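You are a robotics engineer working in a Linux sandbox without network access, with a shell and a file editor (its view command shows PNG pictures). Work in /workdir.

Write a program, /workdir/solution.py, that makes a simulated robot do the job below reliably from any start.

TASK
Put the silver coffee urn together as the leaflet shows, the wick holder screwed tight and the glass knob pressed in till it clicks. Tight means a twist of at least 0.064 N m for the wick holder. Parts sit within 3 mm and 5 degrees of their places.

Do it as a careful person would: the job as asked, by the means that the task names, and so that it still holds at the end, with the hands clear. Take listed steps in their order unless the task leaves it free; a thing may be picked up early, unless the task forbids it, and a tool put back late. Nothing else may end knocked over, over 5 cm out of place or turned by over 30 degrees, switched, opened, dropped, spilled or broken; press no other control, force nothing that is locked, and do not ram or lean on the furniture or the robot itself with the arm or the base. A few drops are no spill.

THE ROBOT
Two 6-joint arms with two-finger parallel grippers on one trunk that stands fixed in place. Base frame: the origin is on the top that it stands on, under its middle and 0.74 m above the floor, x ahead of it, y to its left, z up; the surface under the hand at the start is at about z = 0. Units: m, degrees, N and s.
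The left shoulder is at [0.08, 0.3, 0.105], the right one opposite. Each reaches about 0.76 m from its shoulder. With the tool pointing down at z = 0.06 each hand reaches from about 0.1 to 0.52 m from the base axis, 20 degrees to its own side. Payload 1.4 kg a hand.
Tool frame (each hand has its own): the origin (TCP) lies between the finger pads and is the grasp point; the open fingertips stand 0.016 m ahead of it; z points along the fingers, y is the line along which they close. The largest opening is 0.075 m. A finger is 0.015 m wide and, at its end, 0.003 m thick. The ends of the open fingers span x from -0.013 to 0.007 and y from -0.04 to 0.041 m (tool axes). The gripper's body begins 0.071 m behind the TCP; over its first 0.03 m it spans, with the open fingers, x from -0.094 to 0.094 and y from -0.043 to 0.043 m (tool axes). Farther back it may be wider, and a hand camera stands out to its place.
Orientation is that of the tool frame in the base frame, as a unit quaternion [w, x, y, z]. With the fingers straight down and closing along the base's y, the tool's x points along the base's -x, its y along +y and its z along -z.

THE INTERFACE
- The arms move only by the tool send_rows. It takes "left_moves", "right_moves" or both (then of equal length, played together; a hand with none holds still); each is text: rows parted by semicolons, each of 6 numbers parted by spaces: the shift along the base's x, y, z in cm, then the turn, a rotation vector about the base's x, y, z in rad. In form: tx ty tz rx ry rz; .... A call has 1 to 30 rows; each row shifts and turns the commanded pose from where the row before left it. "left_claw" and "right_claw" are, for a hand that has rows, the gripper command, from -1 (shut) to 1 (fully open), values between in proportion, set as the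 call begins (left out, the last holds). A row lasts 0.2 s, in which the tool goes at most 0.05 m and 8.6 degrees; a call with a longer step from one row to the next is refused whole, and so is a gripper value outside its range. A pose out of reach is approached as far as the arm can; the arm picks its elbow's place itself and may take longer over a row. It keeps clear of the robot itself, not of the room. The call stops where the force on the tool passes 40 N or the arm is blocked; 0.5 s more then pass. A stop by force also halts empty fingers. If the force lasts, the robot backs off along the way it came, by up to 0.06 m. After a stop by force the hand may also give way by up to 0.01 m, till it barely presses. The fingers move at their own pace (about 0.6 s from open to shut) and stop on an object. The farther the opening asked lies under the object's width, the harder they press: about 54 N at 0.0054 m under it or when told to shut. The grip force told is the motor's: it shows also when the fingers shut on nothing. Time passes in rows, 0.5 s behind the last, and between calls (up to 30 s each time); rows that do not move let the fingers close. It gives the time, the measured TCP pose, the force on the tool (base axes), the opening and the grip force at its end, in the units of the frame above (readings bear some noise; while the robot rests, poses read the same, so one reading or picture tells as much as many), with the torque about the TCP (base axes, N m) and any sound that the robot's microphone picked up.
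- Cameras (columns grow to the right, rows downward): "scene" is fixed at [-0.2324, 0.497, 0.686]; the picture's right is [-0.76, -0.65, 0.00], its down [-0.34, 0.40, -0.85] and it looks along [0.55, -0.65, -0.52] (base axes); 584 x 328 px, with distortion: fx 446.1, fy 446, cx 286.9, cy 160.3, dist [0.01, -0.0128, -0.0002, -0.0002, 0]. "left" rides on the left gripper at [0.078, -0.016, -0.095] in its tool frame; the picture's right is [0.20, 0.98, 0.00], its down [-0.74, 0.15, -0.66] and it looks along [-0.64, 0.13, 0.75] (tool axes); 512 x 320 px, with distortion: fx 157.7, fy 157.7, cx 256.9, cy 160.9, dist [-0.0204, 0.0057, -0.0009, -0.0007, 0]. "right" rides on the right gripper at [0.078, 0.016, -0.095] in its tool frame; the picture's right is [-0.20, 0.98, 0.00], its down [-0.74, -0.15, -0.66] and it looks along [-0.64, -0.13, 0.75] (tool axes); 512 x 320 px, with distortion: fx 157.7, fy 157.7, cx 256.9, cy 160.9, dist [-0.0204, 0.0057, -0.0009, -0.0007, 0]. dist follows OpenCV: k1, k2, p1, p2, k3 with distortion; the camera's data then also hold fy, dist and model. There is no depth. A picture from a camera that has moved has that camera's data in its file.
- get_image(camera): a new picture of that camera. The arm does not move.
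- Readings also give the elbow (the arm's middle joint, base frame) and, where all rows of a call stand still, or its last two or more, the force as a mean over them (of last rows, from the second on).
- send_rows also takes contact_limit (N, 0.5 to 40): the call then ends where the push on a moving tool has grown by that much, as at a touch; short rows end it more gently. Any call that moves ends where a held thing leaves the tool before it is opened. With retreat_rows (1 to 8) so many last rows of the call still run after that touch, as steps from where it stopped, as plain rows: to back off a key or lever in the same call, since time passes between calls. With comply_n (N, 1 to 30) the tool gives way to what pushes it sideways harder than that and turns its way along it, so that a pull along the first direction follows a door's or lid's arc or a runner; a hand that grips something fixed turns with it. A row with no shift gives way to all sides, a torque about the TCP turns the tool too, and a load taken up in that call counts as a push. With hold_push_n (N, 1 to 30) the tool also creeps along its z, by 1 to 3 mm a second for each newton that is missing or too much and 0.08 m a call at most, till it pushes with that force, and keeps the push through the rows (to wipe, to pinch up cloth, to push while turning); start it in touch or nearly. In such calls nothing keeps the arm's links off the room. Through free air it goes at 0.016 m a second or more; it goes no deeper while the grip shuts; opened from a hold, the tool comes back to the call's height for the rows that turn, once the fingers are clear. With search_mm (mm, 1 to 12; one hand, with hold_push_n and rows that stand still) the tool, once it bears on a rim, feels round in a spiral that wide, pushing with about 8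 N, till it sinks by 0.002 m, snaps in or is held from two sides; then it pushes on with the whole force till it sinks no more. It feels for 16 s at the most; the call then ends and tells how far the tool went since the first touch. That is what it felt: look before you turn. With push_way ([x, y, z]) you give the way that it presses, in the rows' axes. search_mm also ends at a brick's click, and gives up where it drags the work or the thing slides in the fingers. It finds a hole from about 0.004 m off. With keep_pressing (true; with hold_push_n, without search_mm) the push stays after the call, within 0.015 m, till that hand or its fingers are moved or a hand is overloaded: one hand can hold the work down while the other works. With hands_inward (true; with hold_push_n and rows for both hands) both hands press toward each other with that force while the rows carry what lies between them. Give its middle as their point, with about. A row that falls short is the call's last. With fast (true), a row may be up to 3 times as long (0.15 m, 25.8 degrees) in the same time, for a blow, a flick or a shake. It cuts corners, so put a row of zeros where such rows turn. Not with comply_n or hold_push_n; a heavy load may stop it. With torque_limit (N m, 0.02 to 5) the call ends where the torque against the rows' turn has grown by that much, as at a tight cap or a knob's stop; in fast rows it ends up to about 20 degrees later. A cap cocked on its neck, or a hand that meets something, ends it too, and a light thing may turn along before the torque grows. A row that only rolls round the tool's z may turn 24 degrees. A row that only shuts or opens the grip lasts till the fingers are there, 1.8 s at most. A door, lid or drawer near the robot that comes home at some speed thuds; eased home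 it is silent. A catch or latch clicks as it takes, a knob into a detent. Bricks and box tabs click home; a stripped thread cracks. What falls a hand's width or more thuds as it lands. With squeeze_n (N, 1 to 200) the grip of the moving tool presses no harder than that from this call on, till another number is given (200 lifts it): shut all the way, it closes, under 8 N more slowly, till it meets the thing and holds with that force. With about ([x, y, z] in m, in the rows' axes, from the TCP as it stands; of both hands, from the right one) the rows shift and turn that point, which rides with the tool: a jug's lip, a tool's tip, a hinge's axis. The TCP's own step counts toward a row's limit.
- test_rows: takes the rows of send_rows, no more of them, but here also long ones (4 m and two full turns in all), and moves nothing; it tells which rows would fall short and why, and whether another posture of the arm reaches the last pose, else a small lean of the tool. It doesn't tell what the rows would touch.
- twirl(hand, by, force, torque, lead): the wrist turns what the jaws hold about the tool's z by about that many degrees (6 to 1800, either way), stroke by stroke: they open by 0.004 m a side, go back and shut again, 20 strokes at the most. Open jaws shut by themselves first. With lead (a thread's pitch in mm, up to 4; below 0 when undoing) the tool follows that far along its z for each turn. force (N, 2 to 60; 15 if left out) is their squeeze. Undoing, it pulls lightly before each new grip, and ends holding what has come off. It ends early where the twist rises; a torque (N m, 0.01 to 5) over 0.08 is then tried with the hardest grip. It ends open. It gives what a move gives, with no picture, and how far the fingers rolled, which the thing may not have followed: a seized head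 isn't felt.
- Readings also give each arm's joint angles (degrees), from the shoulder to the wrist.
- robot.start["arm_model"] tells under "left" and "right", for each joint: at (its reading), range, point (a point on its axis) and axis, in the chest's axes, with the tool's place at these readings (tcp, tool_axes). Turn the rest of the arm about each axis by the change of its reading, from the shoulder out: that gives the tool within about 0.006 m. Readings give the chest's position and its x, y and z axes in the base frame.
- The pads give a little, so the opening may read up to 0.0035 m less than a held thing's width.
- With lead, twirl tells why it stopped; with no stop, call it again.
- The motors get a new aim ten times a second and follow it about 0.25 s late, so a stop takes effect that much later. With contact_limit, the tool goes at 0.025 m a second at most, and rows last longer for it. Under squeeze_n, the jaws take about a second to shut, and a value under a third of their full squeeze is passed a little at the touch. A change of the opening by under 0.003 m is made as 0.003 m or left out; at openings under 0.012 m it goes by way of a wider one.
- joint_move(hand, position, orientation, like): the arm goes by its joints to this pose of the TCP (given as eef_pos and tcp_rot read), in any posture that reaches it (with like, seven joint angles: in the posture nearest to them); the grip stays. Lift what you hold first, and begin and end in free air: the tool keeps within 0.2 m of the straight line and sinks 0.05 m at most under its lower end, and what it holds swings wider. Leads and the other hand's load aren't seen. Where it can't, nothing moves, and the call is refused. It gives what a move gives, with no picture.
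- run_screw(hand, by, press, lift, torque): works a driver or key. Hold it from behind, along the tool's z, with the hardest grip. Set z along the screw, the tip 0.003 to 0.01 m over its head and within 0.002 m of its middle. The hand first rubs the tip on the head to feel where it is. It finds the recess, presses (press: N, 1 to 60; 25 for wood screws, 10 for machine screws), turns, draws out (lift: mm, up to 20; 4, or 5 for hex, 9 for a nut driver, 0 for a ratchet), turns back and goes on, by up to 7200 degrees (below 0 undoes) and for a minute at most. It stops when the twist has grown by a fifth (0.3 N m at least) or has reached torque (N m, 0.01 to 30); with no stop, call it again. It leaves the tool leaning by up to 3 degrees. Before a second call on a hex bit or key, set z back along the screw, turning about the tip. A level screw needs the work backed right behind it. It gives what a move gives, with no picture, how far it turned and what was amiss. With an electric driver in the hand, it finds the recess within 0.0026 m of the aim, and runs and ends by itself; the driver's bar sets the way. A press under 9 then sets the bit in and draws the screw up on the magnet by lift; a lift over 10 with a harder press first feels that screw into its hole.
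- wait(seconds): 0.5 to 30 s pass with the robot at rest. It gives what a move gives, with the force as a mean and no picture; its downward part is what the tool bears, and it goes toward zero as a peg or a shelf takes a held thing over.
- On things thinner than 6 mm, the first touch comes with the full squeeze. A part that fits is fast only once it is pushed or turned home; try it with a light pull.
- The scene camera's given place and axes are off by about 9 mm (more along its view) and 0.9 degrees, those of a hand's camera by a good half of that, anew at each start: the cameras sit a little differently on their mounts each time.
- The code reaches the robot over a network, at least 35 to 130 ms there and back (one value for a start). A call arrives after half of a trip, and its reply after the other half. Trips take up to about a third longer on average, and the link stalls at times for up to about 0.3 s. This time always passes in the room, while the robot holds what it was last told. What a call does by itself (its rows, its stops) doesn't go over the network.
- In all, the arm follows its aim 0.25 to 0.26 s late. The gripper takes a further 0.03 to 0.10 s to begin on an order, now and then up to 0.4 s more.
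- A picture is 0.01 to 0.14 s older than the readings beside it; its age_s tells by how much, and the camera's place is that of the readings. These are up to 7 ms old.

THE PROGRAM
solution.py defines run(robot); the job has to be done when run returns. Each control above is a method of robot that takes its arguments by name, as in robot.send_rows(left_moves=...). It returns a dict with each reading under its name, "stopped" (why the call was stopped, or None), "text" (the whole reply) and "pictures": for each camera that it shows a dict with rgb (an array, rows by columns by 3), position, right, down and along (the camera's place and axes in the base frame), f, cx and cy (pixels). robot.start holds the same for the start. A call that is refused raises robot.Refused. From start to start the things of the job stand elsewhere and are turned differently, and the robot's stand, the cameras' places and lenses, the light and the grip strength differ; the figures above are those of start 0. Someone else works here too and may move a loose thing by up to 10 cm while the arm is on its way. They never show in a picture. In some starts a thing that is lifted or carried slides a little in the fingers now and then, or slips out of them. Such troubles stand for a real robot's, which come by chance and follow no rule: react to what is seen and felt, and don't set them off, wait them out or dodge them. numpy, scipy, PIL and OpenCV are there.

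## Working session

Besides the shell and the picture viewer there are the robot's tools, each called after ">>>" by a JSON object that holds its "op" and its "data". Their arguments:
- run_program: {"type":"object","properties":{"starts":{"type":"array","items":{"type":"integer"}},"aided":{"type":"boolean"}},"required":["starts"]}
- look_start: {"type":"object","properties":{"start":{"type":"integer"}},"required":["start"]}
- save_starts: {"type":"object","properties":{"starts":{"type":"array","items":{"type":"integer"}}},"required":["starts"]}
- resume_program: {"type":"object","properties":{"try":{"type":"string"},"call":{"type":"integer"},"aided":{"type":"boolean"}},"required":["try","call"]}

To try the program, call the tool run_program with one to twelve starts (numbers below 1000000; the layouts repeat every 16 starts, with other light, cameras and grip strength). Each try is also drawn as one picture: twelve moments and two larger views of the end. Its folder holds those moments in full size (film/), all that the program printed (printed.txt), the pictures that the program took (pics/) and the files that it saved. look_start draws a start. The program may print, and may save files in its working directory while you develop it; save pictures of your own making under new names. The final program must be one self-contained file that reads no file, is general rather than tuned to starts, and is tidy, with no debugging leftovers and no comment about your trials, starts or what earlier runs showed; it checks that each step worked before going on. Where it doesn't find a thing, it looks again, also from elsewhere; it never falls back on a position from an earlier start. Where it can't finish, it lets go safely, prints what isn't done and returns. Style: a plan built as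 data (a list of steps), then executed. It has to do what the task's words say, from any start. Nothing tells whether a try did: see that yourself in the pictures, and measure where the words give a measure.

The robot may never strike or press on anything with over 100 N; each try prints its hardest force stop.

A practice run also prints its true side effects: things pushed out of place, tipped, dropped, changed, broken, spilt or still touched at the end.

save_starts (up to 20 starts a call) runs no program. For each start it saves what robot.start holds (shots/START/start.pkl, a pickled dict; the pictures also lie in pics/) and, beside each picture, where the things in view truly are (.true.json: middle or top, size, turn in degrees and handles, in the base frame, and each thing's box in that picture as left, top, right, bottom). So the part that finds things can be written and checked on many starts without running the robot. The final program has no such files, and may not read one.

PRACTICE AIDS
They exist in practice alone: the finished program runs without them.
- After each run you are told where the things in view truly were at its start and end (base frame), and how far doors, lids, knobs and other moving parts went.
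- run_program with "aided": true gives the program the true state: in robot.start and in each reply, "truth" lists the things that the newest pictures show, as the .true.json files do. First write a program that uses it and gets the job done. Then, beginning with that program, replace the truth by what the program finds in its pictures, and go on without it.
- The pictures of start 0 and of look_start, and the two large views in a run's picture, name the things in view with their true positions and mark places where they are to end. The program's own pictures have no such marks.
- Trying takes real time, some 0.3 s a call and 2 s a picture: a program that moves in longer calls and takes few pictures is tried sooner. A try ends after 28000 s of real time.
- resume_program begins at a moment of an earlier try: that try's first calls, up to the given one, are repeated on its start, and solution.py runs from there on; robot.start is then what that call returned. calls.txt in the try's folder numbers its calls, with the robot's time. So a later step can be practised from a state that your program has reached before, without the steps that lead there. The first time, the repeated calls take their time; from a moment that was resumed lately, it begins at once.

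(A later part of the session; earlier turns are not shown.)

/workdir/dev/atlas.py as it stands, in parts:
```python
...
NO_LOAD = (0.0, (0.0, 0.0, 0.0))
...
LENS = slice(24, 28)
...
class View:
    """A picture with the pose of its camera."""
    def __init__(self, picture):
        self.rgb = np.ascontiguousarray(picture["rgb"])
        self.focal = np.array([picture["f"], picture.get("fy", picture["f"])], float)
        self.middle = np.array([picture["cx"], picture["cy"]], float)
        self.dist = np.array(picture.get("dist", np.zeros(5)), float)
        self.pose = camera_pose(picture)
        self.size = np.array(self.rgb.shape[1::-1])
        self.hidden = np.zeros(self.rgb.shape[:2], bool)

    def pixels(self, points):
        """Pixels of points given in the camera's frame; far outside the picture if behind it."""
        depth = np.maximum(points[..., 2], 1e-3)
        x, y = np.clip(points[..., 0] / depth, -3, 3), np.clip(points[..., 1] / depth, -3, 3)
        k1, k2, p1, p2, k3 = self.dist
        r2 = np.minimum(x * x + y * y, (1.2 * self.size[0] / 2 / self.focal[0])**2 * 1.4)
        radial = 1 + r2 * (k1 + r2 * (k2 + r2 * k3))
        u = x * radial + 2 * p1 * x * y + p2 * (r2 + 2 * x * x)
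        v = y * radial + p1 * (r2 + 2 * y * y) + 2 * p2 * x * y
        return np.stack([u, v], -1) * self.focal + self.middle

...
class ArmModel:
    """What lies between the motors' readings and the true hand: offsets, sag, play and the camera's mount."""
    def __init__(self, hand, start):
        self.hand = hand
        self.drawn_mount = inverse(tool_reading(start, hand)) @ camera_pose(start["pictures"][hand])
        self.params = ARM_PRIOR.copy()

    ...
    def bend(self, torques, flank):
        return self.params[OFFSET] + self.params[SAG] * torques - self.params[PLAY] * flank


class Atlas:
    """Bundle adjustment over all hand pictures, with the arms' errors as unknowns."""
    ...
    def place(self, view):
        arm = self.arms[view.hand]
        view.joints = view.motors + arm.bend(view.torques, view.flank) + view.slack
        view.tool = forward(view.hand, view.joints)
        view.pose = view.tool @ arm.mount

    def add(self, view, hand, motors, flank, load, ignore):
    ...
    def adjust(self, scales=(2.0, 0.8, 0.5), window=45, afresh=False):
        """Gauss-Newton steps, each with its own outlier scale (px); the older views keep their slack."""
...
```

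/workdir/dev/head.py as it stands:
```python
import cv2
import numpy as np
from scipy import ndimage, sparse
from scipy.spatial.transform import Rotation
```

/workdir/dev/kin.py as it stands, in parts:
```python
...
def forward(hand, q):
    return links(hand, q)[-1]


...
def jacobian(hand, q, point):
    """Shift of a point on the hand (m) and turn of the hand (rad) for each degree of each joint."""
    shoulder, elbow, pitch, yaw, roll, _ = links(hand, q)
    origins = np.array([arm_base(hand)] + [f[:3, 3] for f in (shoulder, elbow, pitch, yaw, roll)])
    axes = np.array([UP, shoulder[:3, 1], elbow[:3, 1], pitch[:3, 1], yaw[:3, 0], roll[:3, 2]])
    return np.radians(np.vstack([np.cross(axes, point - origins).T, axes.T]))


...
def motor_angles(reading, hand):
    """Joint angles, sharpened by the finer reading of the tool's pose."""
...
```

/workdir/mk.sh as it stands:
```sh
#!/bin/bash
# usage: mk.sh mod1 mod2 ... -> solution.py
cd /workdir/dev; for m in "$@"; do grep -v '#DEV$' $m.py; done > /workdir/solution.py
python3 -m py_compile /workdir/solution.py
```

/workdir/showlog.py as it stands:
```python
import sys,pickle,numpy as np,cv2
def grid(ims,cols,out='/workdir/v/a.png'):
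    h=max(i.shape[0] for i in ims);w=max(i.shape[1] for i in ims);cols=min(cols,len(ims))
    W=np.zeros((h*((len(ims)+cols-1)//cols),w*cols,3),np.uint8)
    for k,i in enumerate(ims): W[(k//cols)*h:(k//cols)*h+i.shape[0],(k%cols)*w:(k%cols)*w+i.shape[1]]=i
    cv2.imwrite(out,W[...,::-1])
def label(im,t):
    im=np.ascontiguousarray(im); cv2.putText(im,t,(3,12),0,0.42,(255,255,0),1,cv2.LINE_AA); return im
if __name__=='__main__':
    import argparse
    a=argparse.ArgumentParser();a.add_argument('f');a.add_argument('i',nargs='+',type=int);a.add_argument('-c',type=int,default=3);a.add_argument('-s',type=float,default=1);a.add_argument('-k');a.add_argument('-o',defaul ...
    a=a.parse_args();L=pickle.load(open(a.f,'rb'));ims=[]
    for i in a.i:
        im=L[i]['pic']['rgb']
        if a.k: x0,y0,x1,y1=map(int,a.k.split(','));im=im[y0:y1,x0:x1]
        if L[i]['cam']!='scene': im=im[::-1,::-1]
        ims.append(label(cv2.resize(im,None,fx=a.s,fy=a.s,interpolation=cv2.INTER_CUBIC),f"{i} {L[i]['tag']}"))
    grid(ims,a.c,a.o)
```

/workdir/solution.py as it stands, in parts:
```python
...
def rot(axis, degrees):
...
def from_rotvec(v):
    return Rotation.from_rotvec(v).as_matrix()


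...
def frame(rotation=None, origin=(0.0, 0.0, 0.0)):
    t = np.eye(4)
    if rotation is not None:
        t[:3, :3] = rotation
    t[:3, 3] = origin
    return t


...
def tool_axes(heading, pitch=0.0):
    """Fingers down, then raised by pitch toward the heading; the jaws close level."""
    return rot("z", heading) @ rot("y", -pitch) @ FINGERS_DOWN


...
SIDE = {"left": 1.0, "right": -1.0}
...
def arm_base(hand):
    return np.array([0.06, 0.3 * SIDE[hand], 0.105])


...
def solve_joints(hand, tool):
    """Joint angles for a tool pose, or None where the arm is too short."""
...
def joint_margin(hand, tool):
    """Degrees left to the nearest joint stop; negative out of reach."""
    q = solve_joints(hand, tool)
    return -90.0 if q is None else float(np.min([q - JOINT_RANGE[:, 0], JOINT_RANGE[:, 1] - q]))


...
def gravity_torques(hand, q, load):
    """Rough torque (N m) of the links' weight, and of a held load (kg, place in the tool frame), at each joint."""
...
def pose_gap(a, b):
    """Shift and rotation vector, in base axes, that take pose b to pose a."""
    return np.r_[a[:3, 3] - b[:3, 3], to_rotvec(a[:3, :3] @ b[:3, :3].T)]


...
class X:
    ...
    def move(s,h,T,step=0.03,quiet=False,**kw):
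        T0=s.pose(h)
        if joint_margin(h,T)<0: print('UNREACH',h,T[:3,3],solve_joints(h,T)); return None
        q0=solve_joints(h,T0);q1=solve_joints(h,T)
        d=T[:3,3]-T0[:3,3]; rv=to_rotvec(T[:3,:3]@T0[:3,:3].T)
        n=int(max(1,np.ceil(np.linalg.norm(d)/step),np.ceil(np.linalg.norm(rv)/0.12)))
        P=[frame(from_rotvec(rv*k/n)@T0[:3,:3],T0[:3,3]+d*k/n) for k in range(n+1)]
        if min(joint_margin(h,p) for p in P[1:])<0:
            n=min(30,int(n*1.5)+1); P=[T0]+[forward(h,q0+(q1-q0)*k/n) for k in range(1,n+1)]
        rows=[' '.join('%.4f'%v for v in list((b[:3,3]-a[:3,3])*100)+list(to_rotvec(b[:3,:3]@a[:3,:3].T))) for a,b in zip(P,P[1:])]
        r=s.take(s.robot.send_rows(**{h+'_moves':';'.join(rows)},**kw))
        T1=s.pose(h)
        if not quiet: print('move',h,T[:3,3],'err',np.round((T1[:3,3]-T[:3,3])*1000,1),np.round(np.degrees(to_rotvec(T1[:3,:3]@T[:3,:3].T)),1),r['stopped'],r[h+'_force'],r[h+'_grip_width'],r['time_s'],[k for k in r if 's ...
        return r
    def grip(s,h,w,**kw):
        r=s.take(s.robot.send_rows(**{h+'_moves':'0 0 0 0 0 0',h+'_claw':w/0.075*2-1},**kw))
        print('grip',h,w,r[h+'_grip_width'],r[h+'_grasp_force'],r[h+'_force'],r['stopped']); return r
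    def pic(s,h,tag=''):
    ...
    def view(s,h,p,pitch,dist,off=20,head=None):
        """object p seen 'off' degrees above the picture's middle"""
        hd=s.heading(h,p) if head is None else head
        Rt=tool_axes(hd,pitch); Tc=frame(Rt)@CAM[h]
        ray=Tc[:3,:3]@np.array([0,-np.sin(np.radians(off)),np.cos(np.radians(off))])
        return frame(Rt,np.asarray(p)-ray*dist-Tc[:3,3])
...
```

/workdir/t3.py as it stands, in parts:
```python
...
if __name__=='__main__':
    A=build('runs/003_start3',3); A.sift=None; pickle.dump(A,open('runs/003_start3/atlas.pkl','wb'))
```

```bash
cd /workdir; cat > t4.py <<'E'
import sys,time,pickle; sys.path.insert(0,'dev')
from kin import *
np.set_printoptions(precision=2,suppress=True,linewidth=200)
for s in (3,6):
  rec=pickle.load(open(f'runs/004_start{s}/rec.pkl','rb'))
  for i,(tag,q,r) in enumerate(rec):
    m=motor_angles(r,'right'); J=np.degrees(jacobian('right',m,forward('right',m)[:3,3])); tau=J.T@np.r_[r['right_force'],r['right_ft_torque']]
    if (s==3 and (i<30 or 43<i<62)) or (i>=60 and 'big' in tag and i%2) or (i>60 and 'long' in tag) or (s==6 and i<62 and 'long' in tag): print(s,tag.ljust(6),q-rec[0 if i<60 else 60][1],'lag',q-m,'tau',tau)
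E
python3 t4.py; python3 showlog.py runs/004_start3/log.pkl 0 2 4 6 7 13 -c 3 -s 2 -k 120,100,400,320
```

```text
3 goa    [0. 0. 0. 0. 0. 0.] lag [ 0.06 -0.18 -0.09  0.16 -0.06 -0.12] tau [-0.06 -0.98 -2.24 -1.35 -0.    0.02]
3 holda  [-0.  0.  0.  0.  0.  0.] lag [ 0.04 -0.17 -0.17  0.2  -0.13 -0.16] tau [-0.32 -0.08 -0.71 -0.61 -0.14  0.07]
3 a      [0.12 0.12 0.12 0.12 0.12 0.12] lag [ 0.13 -0.11 -0.06  0.21 -0.03 -0.01] tau [-0.07 -0.03 -0.14 -0.12 -0.03  0.03]
3 a      [0.24 0.24 0.24 0.24 0.24 0.24] lag [ 0.09  0.02 -0.02  0.32  0.12 -0.06] tau [-0.11 -0.27 -0.52 -0.31 -0.04 -0.03]
3 a      [0.36 0.36 0.36 0.36 0.36 0.36] lag [ 0.28  0.14  0.01  0.22 -0.18  0.06] tau [-0.1  -0.08 -0.26 -0.21 -0.03 -0.07]
3 a      [0.48 0.48 0.48 0.48 0.48 0.48] lag [ 0.29  0.24 -0.18  0.29 -0.07 -0.03] tau [-0.15  0.72  2.    1.32 -0.07 -0.01]
3 a      [0.6 0.6 0.6 0.6 0.6 0.6] lag [ 0.08  0.39 -0.08  0.27  0.13  0.08] tau [-0.4   0.3   0.38  0.13 -0.2   0.06]
3 a      [0.72 0.72 0.72 0.72 0.72 0.72] lag [ 0.18 -0.01  0.08  0.05  0.06  0.11] tau [-0.21  0.22  0.47  0.27 -0.12 -0.01]
3 a      [0.84 0.84 0.84 0.84 0.84 0.84] lag [0.07 0.08 0.16 0.16 0.24 0.32] tau [-0.19 -0.15 -0.02  0.06 -0.07  0.03]
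3 a      [0.96 0.96 0.96 0.96 0.96 0.96] lag [ 0.15  0.19 -0.01  0.07 -0.    0.15] tau [ 0.05 -0.6  -1.44 -0.86  0.01 -0.01]
3 a      [1.08 1.08 1.08 1.08 1.08 1.08] lag [0.14 0.24 0.04 0.22 0.17 0.05] tau [-0.23 -0.29 -0.43 -0.19 -0.09  0.02]
3 a      [1.2 1.2 1.2 1.2 1.2 1.2] lag [0.13 0.33 0.01 0.28 0.05 0.04] tau [-0.32 -0.42 -1.69 -1.34 -0.13 -0.01]
3 a      [1.08 1.08 1.08 1.08 1.08 1.08] lag [-0.07  0.02 -0.1   0.09  0.07 -0.11] tau [-0.12 -0.53 -1.69 -1.15 -0.06  0.07]
3 a      [0.96 0.96 0.96 0.96 0.96 0.96] lag [ 0.06 -0.12 -0.19  0.03 -0.17 -0.27] tau [ 0.   -0.26 -0.22  0.02 -0.02  0.01]
3 a      [0.84 0.84 0.84 0.84 0.84 0.84] lag [-0.02 -0.23 -0.15 -0.09 -0.19 -0.08] tau [0.19 0.32 0.76 0.5  0.1  0.02]
3 a      [0.72 0.72 0.72 0.72 0.72 0.72] lag [-0.08 -0.36  0.03 -0.21 -0.01 -0.19] tau [ 0.16  0.23 -0.2  -0.36  0.09 -0.04]
3 a      [0.6 0.6 0.6 0.6 0.6 0.6] lag [-0.06 -0.47 -0.02 -0.34 -0.14 -0.2 ] tau [0.27 0.37 0.46 0.16 0.12 0.01]
3 a      [0.48 0.48 0.48 0.48 0.48 0.48] lag [-0.17 -0.39 -0.12 -0.13 -0.04 -0.22] tau [ 0.35  0.11 -0.09 -0.16  0.15 -0.  ]
3 a      [0.36 0.36 0.36 0.36 0.36 0.36] lag [-0.24 -0.1  -0.28  0.04 -0.1  -0.35] tau [-0.17 -0.   -0.52 -0.46 -0.09  0.  ]
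3 a      [0.24 0.24 0.24 0.24 0.24 0.24] lag [-0.14 -0.24 -0.36 -0.06 -0.26 -0.46] tau [0.11 0.77 0.78 0.18 0.09 0.  ]
3 a      [0.12 0.12 0.12 0.12 0.12 0.12] lag [-0.27 -0.1  -0.27 -0.1   0.04 -0.09] tau [-0.18  0.04 -0.11 -0.1  -0.09  0.04]
3 a      [-0.  0.  0.  0.  0.  0.] lag [-0.18 -0.19  0.04 -0.23 -0.14 -0.11] tau [ 0.31 -0.92 -1.97 -1.14  0.08 -0.  ]
3 a      [-0.12 -0.12 -0.12 -0.12 -0.12 -0.12] lag [-0.22 -0.3  -0.02 -0.25  0.03 -0.21] tau [ 0.12  0.28  0.12 -0.08  0.07  0.02]
3 a      [-0.24 -0.24 -0.24 -0.24 -0.24 -0.24] lag [-0.15 -0.1  -0.09 -0.02 -0.1  -0.29] tau [ 0.11 -0.28 -0.67 -0.41  0.08 -0.02]
3 a      [-0.36 -0.36 -0.36 -0.36 -0.36 -0.36] lag [-0.1  -0.25 -0.15 -0.16 -0.27 -0.36] tau [ 0.32  0.43  0.53  0.18  0.18 -0.08]
3 a      [-0.48 -0.48 -0.48 -0.48 -0.48 -0.48] lag [-0.19 -0.37  0.11 -0.32 -0.13 -0.49] tau [ 0.47  0.21 -0.08 -0.22  0.2  -0.01]
3 a      [-0.6 -0.6 -0.6 -0.6 -0.6 -0.6] lag [-0.29 -0.1  -0.15  0.02 -0.03 -0.31] tau [0.03 0.96 2.31 1.44 0.07 0.07]
3 a      [-0.72 -0.72 -0.72 -0.72 -0.72 -0.72] lag [-0.11 -0.16 -0.31 -0.03 -0.25 -0.34] tau [ 0.    0.01 -0.01 -0.02 -0.03  0.04]
3 a      [-0.6 -0.6 -0.6 -0.6 -0.6 -0.6] lag [-0.14 -0.04 -0.19  0.17 -0.06 -0.11] tau [-0.07 -0.12 -0.36 -0.25 -0.01  0.04]
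3 a      [-0.48 -0.48 -0.48 -0.48 -0.48 -0.48] lag [-0.12 -0.06 -0.05  0.03  0.06  0.03] tau [-0.57  1.06  1.98  1.09 -0.24  0.08]
3 abig   [0.4 0.4 0.4 0.4 0.4 0.4] lag [-0.16 -0.5  -0.09 -0.12 -0.33 -0.21] tau [ 0.02  1.22  1.97  0.94  0.09 -0.04]
3 abig   [-0.4 -0.4 -0.4 -0.4 -0.4 -0.4] lag [-0.47 -0.16 -0.44 -0.17  0.07 -0.31] tau [-0.25  1.4   2.6   1.45 -0.05  0.1 ]
3 abig   [-1.2 -1.2 -1.2 -1.2 -1.2 -1.2] lag [-0.2  -0.5   0.06 -0.42 -0.33 -0.4 ] tau [ 0.05  0.94  1.14  0.41  0.06 -0.01]
3 abig   [-2. -2. -2. -2. -2. -2.] lag [-0.34 -0.24 -0.05 -0.39 -0.26 -0.18] tau [-0.2   1.03  2.17  1.3  -0.    0.11]
3 abig   [-1.2 -1.2 -1.2 -1.2 -1.2 -1.2] lag [ 0.26  0.28  0.17  0.08 -0.04  0.06] tau [-0.02  1.04  2.32  1.43  0.02 -0.  ]
3 abig   [-0.4 -0.4 -0.4 -0.4 -0.4 -0.4] lag [0.14 0.16 0.52 0.16 0.35 0.18] tau [-0.22 -0.63 -1.25 -0.72 -0.15  0.01]
3 abig   [0.4 0.4 0.4 0.4 0.4 0.4] lag [ 0.23  0.02  0.53 -0.09  0.   -0.06] tau [-0.05  0.02  0.61  0.5   0.01 -0.05]
3 abig   [1.2 1.2 1.2 1.2 1.2 1.2] lag [0.3  0.2  0.19 0.28 0.27 0.16] tau [-0.15  0.57  1.43  0.9  -0.11 -0.03]
3 along  [-2. -2. -2. -2. -2. -2.] lag [-0.26 -0.74  0.22 -0.41 -0.03 -0.3 ] tau [0.08 1.01 1.37 0.63 0.06 0.03]
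3 arest  [-2. -2. -2. -2. -2. -2.] lag [-0.26 -0.73  0.23 -0.41 -0.03 -0.3 ] tau [ 0.33  0.56  0.58  0.18  0.15 -0.  ]
3 along  [1.2 1.2 1.2 1.2 1.2 1.2] lag [0.21 0.17 0.34 0.28 0.18 0.1 ] tau [-0.25  0.21  0.26  0.07 -0.13  0.01]
3 arest  [1.2 1.2 1.2 1.2 1.2 1.2] lag [0.19 0.16 0.34 0.29 0.24 0.1 ] tau [-0.   -0.13 -0.17 -0.08 -0.02 -0.  ]
3 along  [-2. -2. -2. -2. -2. -2.] lag [-0.17 -0.1  -0.36 -0.38 -0.21 -0.26] tau [ 0.42 -0.39 -1.65 -1.21  0.11 -0.  ]
3 arest  [-2. -2. -2. -2. -2. -2.] lag [-0.1  -0.12 -0.34 -0.36 -0.23 -0.28] tau [ 0.15  0.1  -0.17 -0.22  0.04  0.02]
3 along  [1.2 1.2 1.2 1.2 1.2 1.2] lag [-0.08  0.43  0.02  0.4   0.56  0.4 ] tau [-0.25 -0.23 -0.28 -0.15 -0.17  0.02]
3 arest  [1.2 1.2 1.2 1.2 1.2 1.2] lag [-0.07  0.42  0.02  0.4   0.56  0.39] tau [-0.34 -0.49 -0.34  0.   -0.15  0.01]
3 gob    [0. 0. 0. 0. 0. 0.] lag [-0.43  0.17 -0.23  0.49  0.29  0.06] tau [ 0.09 -0.38 -1.61 -1.1   0.04 -0.04]
3 holdb  [ 0.  0.  0.  0. -0.  0.] lag [-0.36  0.2  -0.27  0.41  0.29  0.03] tau [ 0.31 -0.07 -0.59 -0.44  0.21 -0.03]
3 bbig   [-0.4 -0.4 -0.4 -0.4 -0.4 -0.4] lag [-0.19 -0.25 -0.65  0.01 -0.24 -0.38] tau [-0.08 -0.05 -0.94 -0.69 -0.11  0.12]
3 bbig   [-2. -2. -2. -2. -2. -2.] lag [-0.02 -0.27 -0.47 -0.3  -0.5  -0.26] tau [ 0.23  0.41  1.    0.47  0.25 -0.04]
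3 bbig   [-0.4 -0.4 -0.4 -0.4 -0.4 -0.4] lag [ 0.14  0.51 -0.44  0.4   0.2   0.12] tau [ 0.18  0.25  1.22  0.73  0.12 -0.12]
3 bbig   [1.2 1.2 1.2 1.2 1.2 1.2] lag [-0.16  0.47  0.01  0.01  0.39  0.73] tau [-0.34 -0.43 -1.43 -0.74 -0.33  0.07]
3 blong  [-2. -2. -2. -2. -2. -2.] lag [-0.23 -0.11 -0.15 -0.21 -0.31 -0.28] tau [ 0.29 -0.09 -1.34 -1.06  0.09  0.08]
3 blong  [1.2 1.2 1.2 1.2 1.2 1.2] lag [0.14 0.28 0.26 0.18 0.08 0.21] tau [-0.42 -0.17 -0.41 -0.18 -0.35  0.03]
3 blong  [-2. -2. -2. -2. -2. -2.] lag [-0.29 -0.26 -0.39 -0.18 -0.21 -0.08] tau [ 0.26  0.31  0.75  0.33  0.21 -0.  ]
3 blong  [1.2 1.2 1.2 1.2 1.2 1.2] lag [-0.05  0.08  0.32 -0.02  0.19  0.13] tau [-0.19 -0.24 -0.96 -0.61 -0.24  0.07]
6 along  [-2. -2. -2. -2. -2. -2.] lag [-0.27 -0.14 -0.58 -0.02 -0.22 -0.32] tau [0.16 0.5  0.71 0.36 0.11 0.01]
6 along  [1.2 1.2 1.2 1.2 1.2 1.2] lag [0.18 0.17 0.19 0.32 0.35 0.26] tau [ 0.03 -0.86 -1.55 -0.83 -0.03  0.  ]
6 along  [-2. -2. -2. -2. -2. -2.] lag [-0.06 -0.17 -0.29 -0.11 -0.26 -0.59] tau [ 0.2   1.18  1.28  0.4   0.13 -0.06]
6 along  [1.2 1.2 1.2 1.2 1.2 1.2] lag [ 0.2   0.41 -0.1   0.37  0.36  0.25] tau [-0.27 -0.65 -0.63 -0.08 -0.2   0.07]
6 bbig   [-0.4 -0.4 -0.4 -0.4 -0.4 -0.4] lag [ 0.05 -0.12 -0.38 -0.1  -0.18 -0.37] tau [ 0.14  0.1  -0.55 -0.69  0.17 -0.03]
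6 bbig   [-2. -2. -2. -2. -2. -2.] lag [ 0.12  0.18 -0.64  0.01 -0.19 -0.6 ] tau [-0.15  0.29  0.43  0.1  -0.05 -0.02]
6 bbig   [-0.4 -0.4 -0.4 -0.4 -0.4 -0.4] lag [0.41 0.48 0.08 0.04 0.28 0.03] tau [ 0.16  0.47  1.92  1.12  0.19 -0.17]
6 bbig   [1.2 1.2 1.2 1.2 1.2 1.2] lag [0.36 0.36 0.13 0.23 0.39 0.05] tau [-0.22 -0.07  0.58  0.56 -0.18 -0.07]
6 blong  [-2. -2. -2. -2. -2. -2.] lag [-0.11 -0.44 -0.19 -0.31 -0.23 -0.44] tau [-0.08 -0.09 -0.6  -0.35 -0.06  0.15]
6 blong  [1.2 1.2 1.2 1.2 1.2 1.2] lag [0.15 0.27 0.09 0.21 0.39 0.04] tau [ 0.15 -0.36 -1.   -0.48  0.09 -0.01]
6 blong  [-2. -2. -2. -2. -2. -2.] lag [-0.09 -0.32 -0.06 -0.31 -0.07 -0.29] tau [-0.    0.18  0.11 -0.06  0.06  0.05]
6 blong  [1.2 1.2 1.2 1.2 1.2 1.2] lag [0.17 0.5  0.06 0.28 0.18 0.14] tau [-0.39 -0.54 -1.26 -0.39 -0.36  0.07]
```

View /workdir/v/a.png

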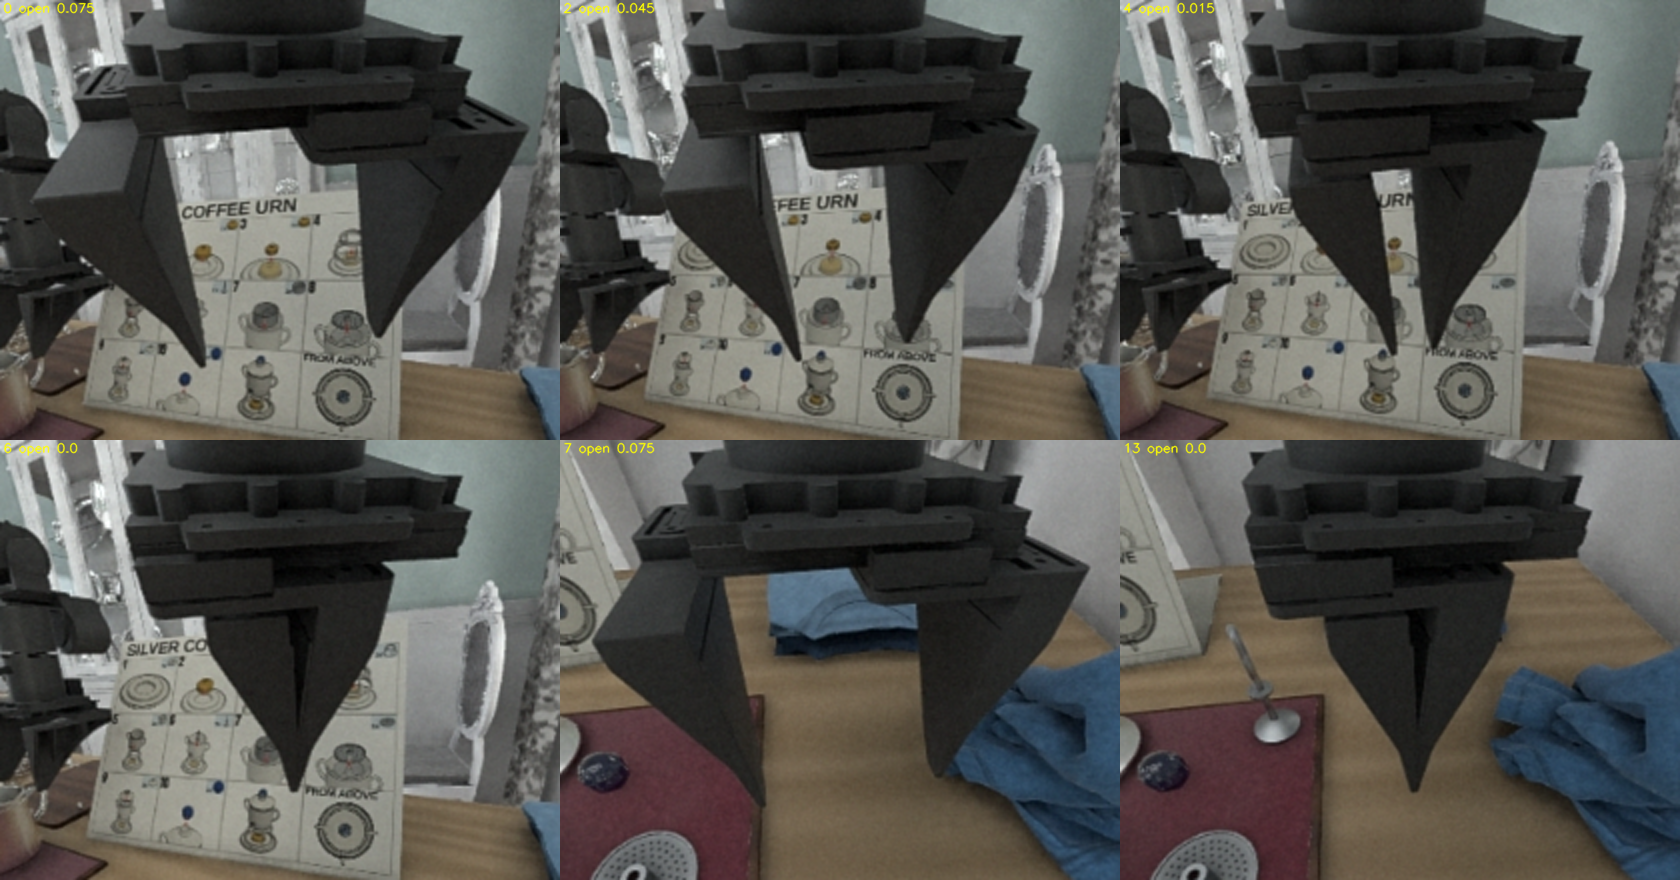

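```bash
cd /workdir
python3 - <<'E'
s=open('/workdir/dev/atlas.py').read()
s=s.replace("""        self.hidden = np.zeros(self.rgb.shape[:2], bool)
""","""        self.hidden = np.zeros(self.rgb.shape[:2], bool)
        self.lens = np.zeros(4)
""")
s=s.replace("""        x, y = np.clip(points[..., 0] / depth, -3, 3), np.clip(points[..., 1] / depth, -3, 3)
""","""        zoom, shift_x, shift_y, barrel = self.lens
        x, y = np.clip(points[..., 0] / depth, -3, 3) - shift_x, np.clip(points[..., 1] / depth, -3, 3) - shift_y
        stretch = 1 + zoom + barrel * (x * x + y * y)
        x, y = x / stretch, y / stretch
""")
s=s.replace("""        view.pose = view.tool @ arm.mount
""","""        view.pose, view.lens = view.tool @ arm.mount, arm.params[LENS]
""")
open('/workdir/dev/atlas.py','w').write(s)
E
cat > dev/hand0.py <<'E'
from atlas import *  #DEV
import pickle
np.set_printoptions(precision=4,suppress=True,linewidth=200)
LOG=open('log.txt','w')
def log(*a): print(*a,file=LOG,flush=True)
WIDEST=0.075
class Rig:
    def __init__(s,robot):
        s.robot=robot; s.reading=robot.start; s.atlas=Atlas(robot.start); s.hands={h:Hand(s,h) for h in SIDE}
        s.truth={t['name']:t for t in robot.start.get('truth',[])}
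    def take(s,r):
        s.reading=r
        for h in s.hands.values(): h.update()
        for t in r.get('truth',[]): s.truth[t['name']]=t
        return r
    def c(s,n): return np.array(s.truth[n]['centre'])
    def save(s):
        s.atlas.sift=None
        for v in s.atlas.views: v.codes=None
        pickle.dump(dict(views=[vars(v) for v in s.atlas.views],arms={h:vars(a) for h,a in s.atlas.arms.items()},points=s.atlas.points,seen=s.atlas.seen),open('atlas.pkl','wb'))
class Hand:
    def __init__(s,rig,name):
        s.rig=rig;s.name=name;s.model=rig.atlas.arms[name]; s.load=NO_LOAD
        s.motors=motor_angles(rig.reading,name); s.aim=s.motors.copy(); s.flank=np.zeros(6)
    def update(s):
        q=motor_angles(s.rig.reading,s.name); d=q-s.motors
        s.flank=np.clip(s.flank+np.where(abs(d)>0.08,d/0.14,0),-1,1); s.motors=q
    def get(s,k): return s.rig.reading[s.name+'_'+k]
    @property
    def joints(s): return s.motors+s.model.bend(gravity_torques(s.name,s.motors,s.load),s.flank)
    @property
    def tool(s): return forward(s.name,s.joints)
    def send(s,aims,**kw):
        poses=[forward(s.name,q) for q in [s.aim]+list(aims)]
        rows=';'.join(' '.join('%.5f'%v for v in pose_gap(b,a)*np.repeat([100,1],3)) for a,b in zip(poses,poses[1:]))
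        if 'width' in kw: kw[s.name+'_claw']=kw.pop('width')/WIDEST*2-1
        r=s.rig.take(s.rig.robot.send_rows(**{s.name+'_moves':rows},**kw)); s.aim=np.array(aims[-1])
        lag=s.aim-s.motors
        if r['stopped'] or abs(lag).max()>1.5:
            log('  resync',r['stopped'],lag,[ (k,r[k]) for k in r if 'reach' in k]); s.aim=s.motors.copy()
        snd=[(k,v) for k,v in r.items() if 'sound' in k]
        if snd: log('  SOUND',snd)
        return r
    def motors_for(s,q): return q-s.model.bend(gravity_torques(s.name,q,s.load),np.zeros(6))
    def go(s,T,straight=True,step=0.03,**kw):
        q1=solve_joints(s.name,T)
        if joint_margin(s.name,T)<0: log('UNREACH',T[:3,3],q1); return None
        T0=s.tool;g=pose_gap(T,T0); n=int(max(1,np.ceil(np.linalg.norm(g[:3])/step),np.ceil(np.linalg.norm(g[3:])/0.11)))
        P=[frame(from_rotvec(g[3:]*k/n)@T0[:3,:3],T0[:3,3]+g[:3]*k/n) for k in range(1,n+1)]
        if straight and min(joint_margin(s.name,p) for p in P)>0: Q=[solve_joints(s.name,p) for p in P]
        else:
            n=int(n*1.5+abs(q1-s.joints).max()/12); Q=[s.joints+(q1-s.joints)*k/n for k in range(1,n+1)]
        for i in range(0,len(Q),30):
            r=s.send([s.motors_for(q) for q in Q[i:i+30]],**kw)
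            if r['stopped']: break
        return r
    def settle(s,T,tol=0.0006,tries=12):
        for i in range(tries):
            e=pose_gap(T,s.tool)
            if np.linalg.norm(e[:2])<tol and abs(e[2])<2*tol: break
            d=solve_joints(s.name,T)-s.joints
            s.send([s.aim+0.7*d])
        log('  settle',i,pose_gap(s.tool,T)[:3]*1000)
    def grip(s,w,**kw):
        r=s.send([s.aim],width=w,**kw); log('  grip',w,s.get('grip_width'),s.get('grasp_force')); return r
    def look(s,tag='',adjust=True):
        r=s.rig.robot.get_image(camera=s.name); v=View(r['pictures'][s.name]); v.tag=tag; v.truth=r.get('truth'); v.width=s.get('grip_width')
        for t in r.get('truth',[]): s.rig.truth[t['name']]=t
        v.other={h:(a.motors.copy(),a.flank.copy(),a.get('grip_width')) for h,a in s.rig.hands.items()}
        m=np.zeros(v.rgb.shape[:2],np.uint8)
        cv2.fillPoly(m,[np.array([[205,125],[310,125],[400,215],[385,265],[365,320],[150,320],[125,255]])],1)
        s.rig.atlas.add(v,s.name,s.motors.copy(),s.flank.copy(),s.load,m>0)
        if adjust: s.rig.atlas.adjust()
        log('pic',len(s.rig.atlas.views)-1,tag); return v
    def heading(s,p):
        d=np.asarray(p)-arm_base(s.name); return np.degrees(np.arctan2(d[1],d[0]))
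    def polar(s,az,r,z,turn=0,pitch=0):
        az=-az*SIDE[s.name]; turn=-turn*SIDE[s.name]
        p=arm_base(s.name)+rot('z',az)@[r,0,0]; p[2]=z
        return frame(tool_axes(az+turn,pitch),p)
SWEEP=[(0,0.26,0.155,0,0),(25,0.27,0.155,-30,0),(50,0.27,0.155,0,0),(60,0.30,0.2,-40,25),(45,0.18,0.15,35,0),(20,0.2,0.2,0,22),(5,0.17,0.15,-45,0),(-5,0.28,0.2,45,35),
       (-25,0.18,0.15,30,0),(-45,0.27,0.155,0,0),(-60,0.28,0.21,20,45),(-70,0.26,0.16,-10,5)]
def calibrate(rig,names=('left','right')):
    for n in names:
        h=rig.hands[n]
        for p in SWEEP:
            h.go(h.polar(*p),straight=False); h.look('sweep',False)
        rig.atlas.adjust((20,10,10,5,5,3,2),afresh=True); rig.atlas.adjust((3,2,1,.7,.5,.5,.5),afresh=True)
        p=h.model.params; log(n,np.median(rig.atlas.miss),len(rig.atlas.miss),p)
E
cat > dev/e3.py <<'E'
def run(robot):
    rig=Rig(robot); L,R=rig.hands['left'],rig.hands['right']
    try:
        calibrate(rig)
        spot=np.array([0.27,0.0,0.13])
        def watch(pitch,dist,head=-60,at=spot,off=24):
            Rt=tool_axes(head,pitch); Tc=frame(Rt)@L.model.mount
            ray=Tc[:3,:3]@np.array([0,-np.sin(np.radians(off)),np.cos(np.radians(off))])
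            return frame(Rt,at-ray*dist-Tc[:3,3])
        L.go(L.polar(30,0.25,0.18,0,30),straight=False)
        R.go(R.polar(30,0.25,0.16,0,5),straight=False)
        R.go(frame(tool_axes(30,0),spot-[0,0.03,0]))
        L.go(frame(tool_axes(-75,58),(0.25,0.085,0.14)))
        for hd,w in ((30,0.075),(0,0.075),(0,0.02),(-30,0.02),(-50,0.02),(60,0.02),(90,0.02),(90,0.06),(90,0)):
            R.go(frame(tool_axes(hd,0),spot-[0,0.03 if hd<50 else 0.07,0]),width=w); R.grip(w); L.look(f'gripper {hd} {w}'); R.look(f'own {w}')
        R.go(frame(tool_axes(30,0),spot-[0,0.05,0]),width=0.075)
        for n,z,w,pitch,side in (('coffee basket',0.036,0.03,30,0),('spreader plate',0.019,0.03,30,0),('urn lid',0.038,0.045,30,0),('glass knob',0.023,0.045,30,0),('pump stem',0.09,0.03,30,0)):
            p=rig.c(n); p[2]=z; Rt=tool_axes(R.heading(p),pitch); p=p-Rt[:,2]*0.008
            R.go(frame(Rt,[p[0],p[1],0.16]),width=w); R.go(frame(Rt,p+[0,0,0.03])); R.settle(frame(Rt,p+[0,0,0.03])); R.look(n+' above')
            R.go(frame(Rt,p),step=0.01); R.settle(frame(Rt,p)); R.look(n+' at'); R.grip(0,squeeze_n=25); R.look(n+' shut')
            log(rig.truth[n])
            R.go(frame(Rt,p+[0,0,0.02]),step=0.01); R.look(n+' lifted'); log(rig.truth[n])
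            R.go(frame(Rt,[p[0],p[1],0.19]))
            dz=0.07 if n=='pump stem' else 0
            for hd,pt,q in ((50,30,(0.27,0.0,0.14+dz)),(60,60,(0.27,0.02,0.16+dz)),(60,85,(0.27,0.01,0.15+dz/2))):
                R.go(frame(tool_axes(hd,pt),np.array(q)-[0,0.0,0.01])); L.look(f'{n} {pt}'); R.look(f'{n} held {pt}'); log(rig.truth[n])
            R.go(frame(Rt,[p[0],p[1],0.19])); R.go(frame(Rt,p+[0,0,0.01])); R.go(frame(Rt,p+[0,0,0.001]),step=0.005); R.grip(w); R.go(frame(Rt,[p[0],p[1],0.16]))
    finally: rig.save()
E
./mk.sh head kin atlas hand0 e3; python3 - <<'E'
import sys; sys.path.insert(0,'/workdir/dev')
from hand0 import *
class H: name='right'
for p in SWEEP: print(p, solve_joints('right',Hand.polar(H,*p)).round(0))
print(solve_joints('left',frame(tool_axes(-75,58),(0.25,0.085,0.14))))
E
```

```text
(0, 0.26, 0.155, 0, 0) [ 0.  7. 90. 83. -0.  0.]
(25, 0.27, 0.155, -30, 0) [ 21.   8.  89.  83.  -0. -26.]
(50, 0.27, 0.155, 0, 0) [50.  9. 87. 83. -0.  0.]
(60, 0.3, 0.2, -40, 25) [ 64.  -2.  89.  74. -17. -41.]
(45, 0.18, 0.15, 35, 0) [ 52. -12. 109.  82.  -0.  28.]
(20, 0.2, 0.2, 0, 22) [ 20. -23. 106.  76.   0.   0.]
(5, 0.17, 0.15, -45, 0) [ -4. -15. 112.  83.  -0. -36.]
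(-5, 0.28, 0.2, 45, 35) [-15. -11.  99.  69.  28.  49.]
(-25, 0.18, 0.15, 30, 0) [-19. -11. 109.  82.  -0.  24.]
(-45, 0.27, 0.155, 0, 0) [-45.   9.  87.  83.  -0.   0.]
(-60, 0.28, 0.21, 20, 45) [-68. -25. 112.  51.  20.  21.]
(-70, 0.26, 0.16, -10, 5) [-71.   3.  93.  79.  -1.  -9.]
[-32.4138 -31.8149 139.2153  22.9211 -35.0207 -25.9684]
```

>>> {"op": "run_program", "data": {"starts": [3], "aided": true}}

```text
start 3: the program ran to its end; ended at 301 s after 246 calls; force stops 0; side effects: none; picture: runs/005_start3/film.png
truly, at the start (base frame, m): urn plinth middle [0.262, 0.094, 0.007], turned -22.0 degrees; spirit burner middle [0.229, 0.235, 0.023], turned -18.0 degrees; urn stand middle [0.208, 0.345, 0.039], turned 100.0 degrees; urn pot middle [0.36, 0.336, 0.052], turned -180.0 degrees; pump stem middle [0.37, -0.23, 0.053], turned -90.0 degrees; coffee basket middle [0.249, -0.1, 0.024], turned -81.0 degrees; spreader plate middle [0.253, -0.199, 0.015], turned 14.0 degrees; urn lid middle [0.355, -0.085, 0.025], turned -90.0 degrees; wick holder middle [0.321, 0.216, 0.019], turned -166.0 degrees; glass knob middle [0.328, -0.161, 0.022], turned 34.0 degrees; pot board middle [0.305, 0.315, 0.004], turned -90.0 degrees; folded t-shirt middle [0.565, -0.36, 0.031], turned 91.0 degrees; folded t-shirt middle [0.555, -0.364, 0.01], turned 89.0 degrees; basket board middle [0.305, -0.145, 0.004], turned -90.0 degrees; sailboat t-shirt middle [0.296, -0.497, 0.032], its own corners (two of the hem, then the upper outer ends) [[0.3, -0.576, 0.001], [0.292, -0.504, 0.001], [0.394, -0.448, 0.001], [0.219, -0.552, 0.001]], the middle of its top edge [0.318, -0.413, 0.005], 21% lying open; napkin holder middle [0.558, 0.47, 0.011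], turned -90.0 degrees
truly, at the end (base frame, m): urn plinth middle [0.262, 0.094, 0.007], turned -22.0 degrees; spirit burner middle [0.229, 0.235, 0.023], turned -18.0 degrees; urn stand middle [0.208, 0.345, 0.039], turned 100.0 degrees; urn pot middle [0.36, 0.336, 0.052], turned -180.0 degrees; pump stem middle [0.372, -0.228, 0.053], turned -90.0 degrees; coffee basket middle [0.253, -0.101, 0.024], turned -81.0 degrees; spreader plate middle [0.25, -0.201, 0.015], turned 14.0 degrees; urn lid middle [0.359, -0.091, 0.025], turned -91.0 degrees; wick holder middle [0.321, 0.216, 0.019], turned -166.0 degrees; glass knob middle [0.332, -0.163, 0.022], turned 34.0 degrees; basket board middle [0.305, -0.145, 0.004], turned -90.0 degrees; folded t-shirt middle [0.565, -0.36, 0.031], turned 91.0 degrees; pot board middle [0.305, 0.315, 0.004], turned -90.0 degrees; folded t-shirt middle [0.555, -0.364, 0.01], turned 89.0 degrees; urn leaflet middle [0.561, 0.082, 0.133], turned -83.0 degrees; sailboat t-shirt middle [0.296, -0.497, 0.032], its own corners (two of the hem, then the upper outer ends) [[0.3, -0.576, 0.001], [0.292, -0.504, 0.001], [0.394, -0.448, 0.001], [0.219, -0.552, 0.001]], the middle of its top edge [0.318, -0.413, 0.005], 21% lying open
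```

```bash
cd /workdir; cat > lv.py <<'E'
import sys,pickle; sys.path.insert(0,'/workdir/dev')
from atlas import *
from showlog import grid,label
np.set_printoptions(precision=4,suppress=True,linewidth=200)
def load(run):
    D=pickle.load(open(run+'/atlas.pkl','rb')); V=[]
    for d in D['views']:
        v=View.__new__(View); v.__dict__.update(d); V.append(v)
    A={}
    for h,d in D['arms'].items():
        a=ArmModel.__new__(ArmModel); a.__dict__.update(d); A[h]=a
    return V,A,D
if __name__=='__main__':
    import argparse
    a=argparse.ArgumentParser();a.add_argument('f');a.add_argument('i',nargs='+',type=int);a.add_argument('-c',type=int,default=3);a.add_argument('-s',type=float,default=1);a.add_argument('-k');a.add_argument('-o',default='/workdir/v/a.png')
    a=a.parse_args();V,_,_=load(a.f);ims=[]
    for i in a.i:
        im=V[i].rgb
        if a.k: x0,y0,x1,y1=map(int,a.k.split(','));im=im[y0:y1,x0:x1]
        ims.append(label(cv2.resize(im[::-1,::-1],None,fx=a.s,fy=a.s,interpolation=cv2.INTER_CUBIC),f"{i} {V[i].tag}"))
    grid(ims,a.c,a.o)
E
grep -v "^pic" runs/005_start3/log.txt | sed -e "s/'size.*'yaw'/yaw/" -e "s/'foot.*//" | cut -c1-220 | head -90;  grep "^pic" runs/005_start3/log.txt | tail -n +25 | cut -c5- | tr '\n' ';'
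```

```text
left 0.1820049694775951 166 [-0.0064  0.8122 -0.0509  1.4441  2.3857  0.9753  0.0015  0.0019 -0.0042  0.0029  0.0047  0.0025  0.      0.0557  0.0833  0.4197  0.5031  0.5001  0.1371  0.0635  0.0104  0.0495  0.0309  0.0137
  0.0028  0.0068  0.0027 -0.0022]
  resync None [-0.6834  3.9226  0.3405 -3.3593 -0.1838 -0.1486] []
right 0.17542755906835125 391 [-0.0623  0.1007  0.9872  0.5267 -0.2932  1.9498  0.0024 -0.003  -0.0043 -0.0025 -0.0021 -0.005   0.      0.0489  0.0836  0.3263  0.5172  0.4997  0.1487  0.0391  0.029   0.0326  0.0184  0.04
  0.0035  0.002   0.0024  0.    ]
  resync stopped in row 3 (right hand): the arm was blocked; the commanded pose is now the measured one [89.0328  0.9931  1.4348 -4.5444  0.6926  6.1082] []
  resync None [ 0.1588  1.7097 -2.3516  1.4612  0.2925  0.3065] []
  grip 0.075 0.075 0.2
  grip 0.075 0.075 0.0
  grip 0.02 0.0199 0.1
  grip 0.02 0.0199 0.1
  grip 0.02 0.0199 0.1
  grip 0.02 0.0199 0.2
  grip 0.02 0.0199 0.1
  grip 0.06 0.0599 0.0
  grip 0 0.0 44.8
  settle 4 [ 0.2588  0.3573 -1.103 ]
  settle 6 [-0.2229 -0.3222 -0.2118]
  grip 0 0.0125 21.4
{'name': 'coffee basket', 'centre': [0.255, -0.101, 0.025], yaw: -81.0, 'tilt': 0, 
{'name': 'coffee basket', 'centre': [0.253, -0.103, 0.039], yaw: -81.0, 'tilt': 1, 
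  resync None [ 0.1161  0.022   0.4333 -1.5178 -0.3304 -0.1047] []
{'name': 'coffee basket', 'centre': [0.275, -0.004, 0.11], yaw: -78.0, 'tilt': 1, 
{'name': 'coffee basket', 'centre': [0.284, 0.034, 0.128], yaw: -64.0, 'tilt': 30, 
  resync None [-0.3291 -1.9817  0.2847  1.9082  0.7495 -0.3207] []
{'name': 'coffee basket', 'centre': [0.29, 0.031, 0.125], yaw: -54.0, 'tilt': 55, 
  grip 0.03 0.0304 0.1
  settle 2 [-0.0639  0.4454 -0.1912]
  resync None [-0.0934  1.6335 -0.1034 -0.4161 -0.4815  0.2292] []
  settle 4 [0.0605 0.4138 1.0664]
  grip 0 0.0 20.4
{'name': 'spreader plate', 'centre': [0.252, -0.201, 0.015], yaw: 14.0, 'tilt': 0, 
{'name': 'spreader plate', 'centre': [0.251, -0.201, 0.015], yaw: 14.0, 'tilt': 0, 
{'name': 'spreader plate', 'centre': [0.251, -0.201, 0.015], yaw: 14.0, 'tilt': 0, 
{'name': 'spreader plate', 'centre': [0.251, -0.201, 0.015], yaw: 14.0, 'tilt': 0, 
{'name': 'spreader plate', 'centre': [0.251, -0.201, 0.015], yaw: 14.0, 'tilt': 0, 
  grip 0.03 0.03 0.1
  settle 5 [-0.3561  0.0486  0.1953]
  settle 5 [ 0.4791  0.3371 -0.3227]
  grip 0 0.0262 20.5
{'name': 'urn lid', 'centre': [0.357, -0.088, 0.025], yaw: -90.0, 'tilt': 0, 
{'name': 'urn lid', 'centre': [0.353, -0.092, 0.035], yaw: -90.0, 'tilt': 2, 
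{'name': 'urn lid', 'centre': [0.278, -0.006, 0.107], yaw: -76.0, 'tilt': 2, 
{'name': 'urn lid', 'centre': [0.281, 0.023, 0.121], yaw: -63.0, 'tilt': 27, 
  resync None [-0.128   0.244   0.3105 -2.2191  0.4882 -0.1765] []
{'name': 'urn lid', 'centre': [0.285, 0.022, 0.118], yaw: -54.0, 'tilt': 52, 
  resync None [-0.1318  1.1929 -1.7549  1.4996 -0.3003 -0.2408] []
  grip 0.045 0.0452 0.1
  settle 2 [-0.4105  0.3827 -0.4095]
  settle 2 [ 0.3865 -0.2606 -0.3031]
  grip 0 0.0254 22.5
{'name': 'glass knob', 'centre': [0.329, -0.163, 0.022], yaw: 34.0, 'tilt': 3, 
{'name': 'glass knob', 'centre': [0.33, -0.164, 0.042], yaw: 34.0, 'tilt': 3, 
{'name': 'glass knob', 'centre': [0.279, -0.005, 0.125], yaw: 56.0, 'tilt': 3, 
{'name': 'glass knob', 'centre': [0.28, 0.021, 0.142], yaw: 68.0, 'tilt': 29, 
{'name': 'glass knob', 'centre': [0.283, 0.015, 0.135], yaw: 73.0, 'tilt': 55, 
  grip 0.045 0.0445 0.0
  settle 2 [ 0.446   0.2458 -0.1811]
  settle 4 [ 0.4603  0.0896 -1.0635]
  grip 0 0.005 26.1
{'name': 'pump stem', 'centre': [0.37, -0.231, 0.053], yaw: -90.0, 'tilt': 1, 
{'name': 'pump stem', 'centre': [0.371, -0.231, 0.073], yaw: -90.0, 'tilt': 1, 
{'name': 'pump stem', 'centre': [0.279, -0.002, 0.158], yaw: -53.0, 'tilt': 1, 
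{'name': 'pump stem', 'centre': [0.289, 0.038, 0.179], yaw: -41.0, 'tilt': 29, 
{'name': 'pump stem', 'centre': [0.297, 0.041, 0.147], yaw: -37.0, 'tilt': 54, 
  grip 0.03 0.03 0.0
24 gripper 30 0.075;25 own 0.075;26 gripper 0 0.075;27 own 0.075;28 gripper 0 0.02;29 own 0.02;30 gripper -30 0.02;31 own 0.02;32 gripper -50 0.02;33 own 0.02;34 gripper 60 0.02;35 own 0.02;36 gripper 90 0.02;37 own 0.02;38 gripper 90 0.06;39 own 0.06;40 gripper 90 0;41 own 0;42 coffee basket above;43 coffee basket at;44 coffee basket shut;45 coffee basket lifted;46 coffee basket 30;47 coffee basket held 30;48 coffee basket 60;49 coffee basket held 60;50 coffee basket 85;51 coffee basket held 85;52 spreader plate above;53 spreader plate at;54 spreader plate shut;55 spreader plate lifted;56 spreader plate 30;57 spreader plate held 30;58 spreader plate 60;59 spreader plate held 60;60 spreader plate 85;61 spreader plate held 85;62 urn lid above;63 urn lid at;64 urn lid shut;65 urn lid lifted;66 urn lid 30;67 urn lid held 30;68 urn lid 60;69 urn lid held 60;70 urn lid 85;71 urn lid held 85;72 glass knob above;73 glass knob at;74 glass knob shut;75 glass knob lifted;76 glass knob 30;77 glass knob held 30;78 glass knob 60;79 glass knob held 60;80 glass knob 85;81 glass knob held 85;82 pump stem above;83 pump stem at;84 pump stem shut;85 pump stem lifted;86 pump stem 30;87 pump stem held 30;88 pump stem 60;89 pump stem held 60;90 pump stem 85;91 pump stem held 85;
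```

```bash
cd /workdir; python3 lv.py runs/005_start3 24 28 30 34 36 38 46 48 50 66 68 70 76 78 80 86 88 90 -c 6 -s 1.0 -k 120,0,400,200;  python3 lv.py runs/005_start3 42 43 44 47 53 54 62 63 67 73 77 87 -c 4 -s 1.6 -k 120,0,400,220 -o v/b.png; sed -n 20,56p runs/005_start3/calls.txt | tr '\n' ';'
```

```text
20 40.0 s get_image;21 43.6 s send_rows;22 43.6 s get_image;23 47.3 s send_rows;24 47.5 s get_image;25 49.4 s send_rows;26 49.5 s get_image;27 51.8 s send_rows;28 52.0 s get_image;29 55.6 s send_rows;30 55.9 s get_image;31 59.1 s send_rows;32 59.3 s get_image;33 64.5 s send_rows;34 64.6 s get_image;35 69.1 s send_rows;36 69.2 s get_image;37 73.7 s send_rows;38 73.8 s get_image;39 80.2 s send_rows;40 80.3 s get_image;41 83.8 s send_rows;42 83.9 s get_image;43 87.4 s send_rows;44 87.5 s get_image;45 91.1 s send_rows;46 91.2 s get_image;47 94.9 s send_rows;48 95.0 s get_image;49 101.8 s send_rows;50 103.5 s send_rows;51 104.7 s send_rows;52 108.9 s send_rows;53 111.3 s send_rows;54 112.2 s send_rows;55 113.0 s send_rows;56 113.1 s get_image;
```

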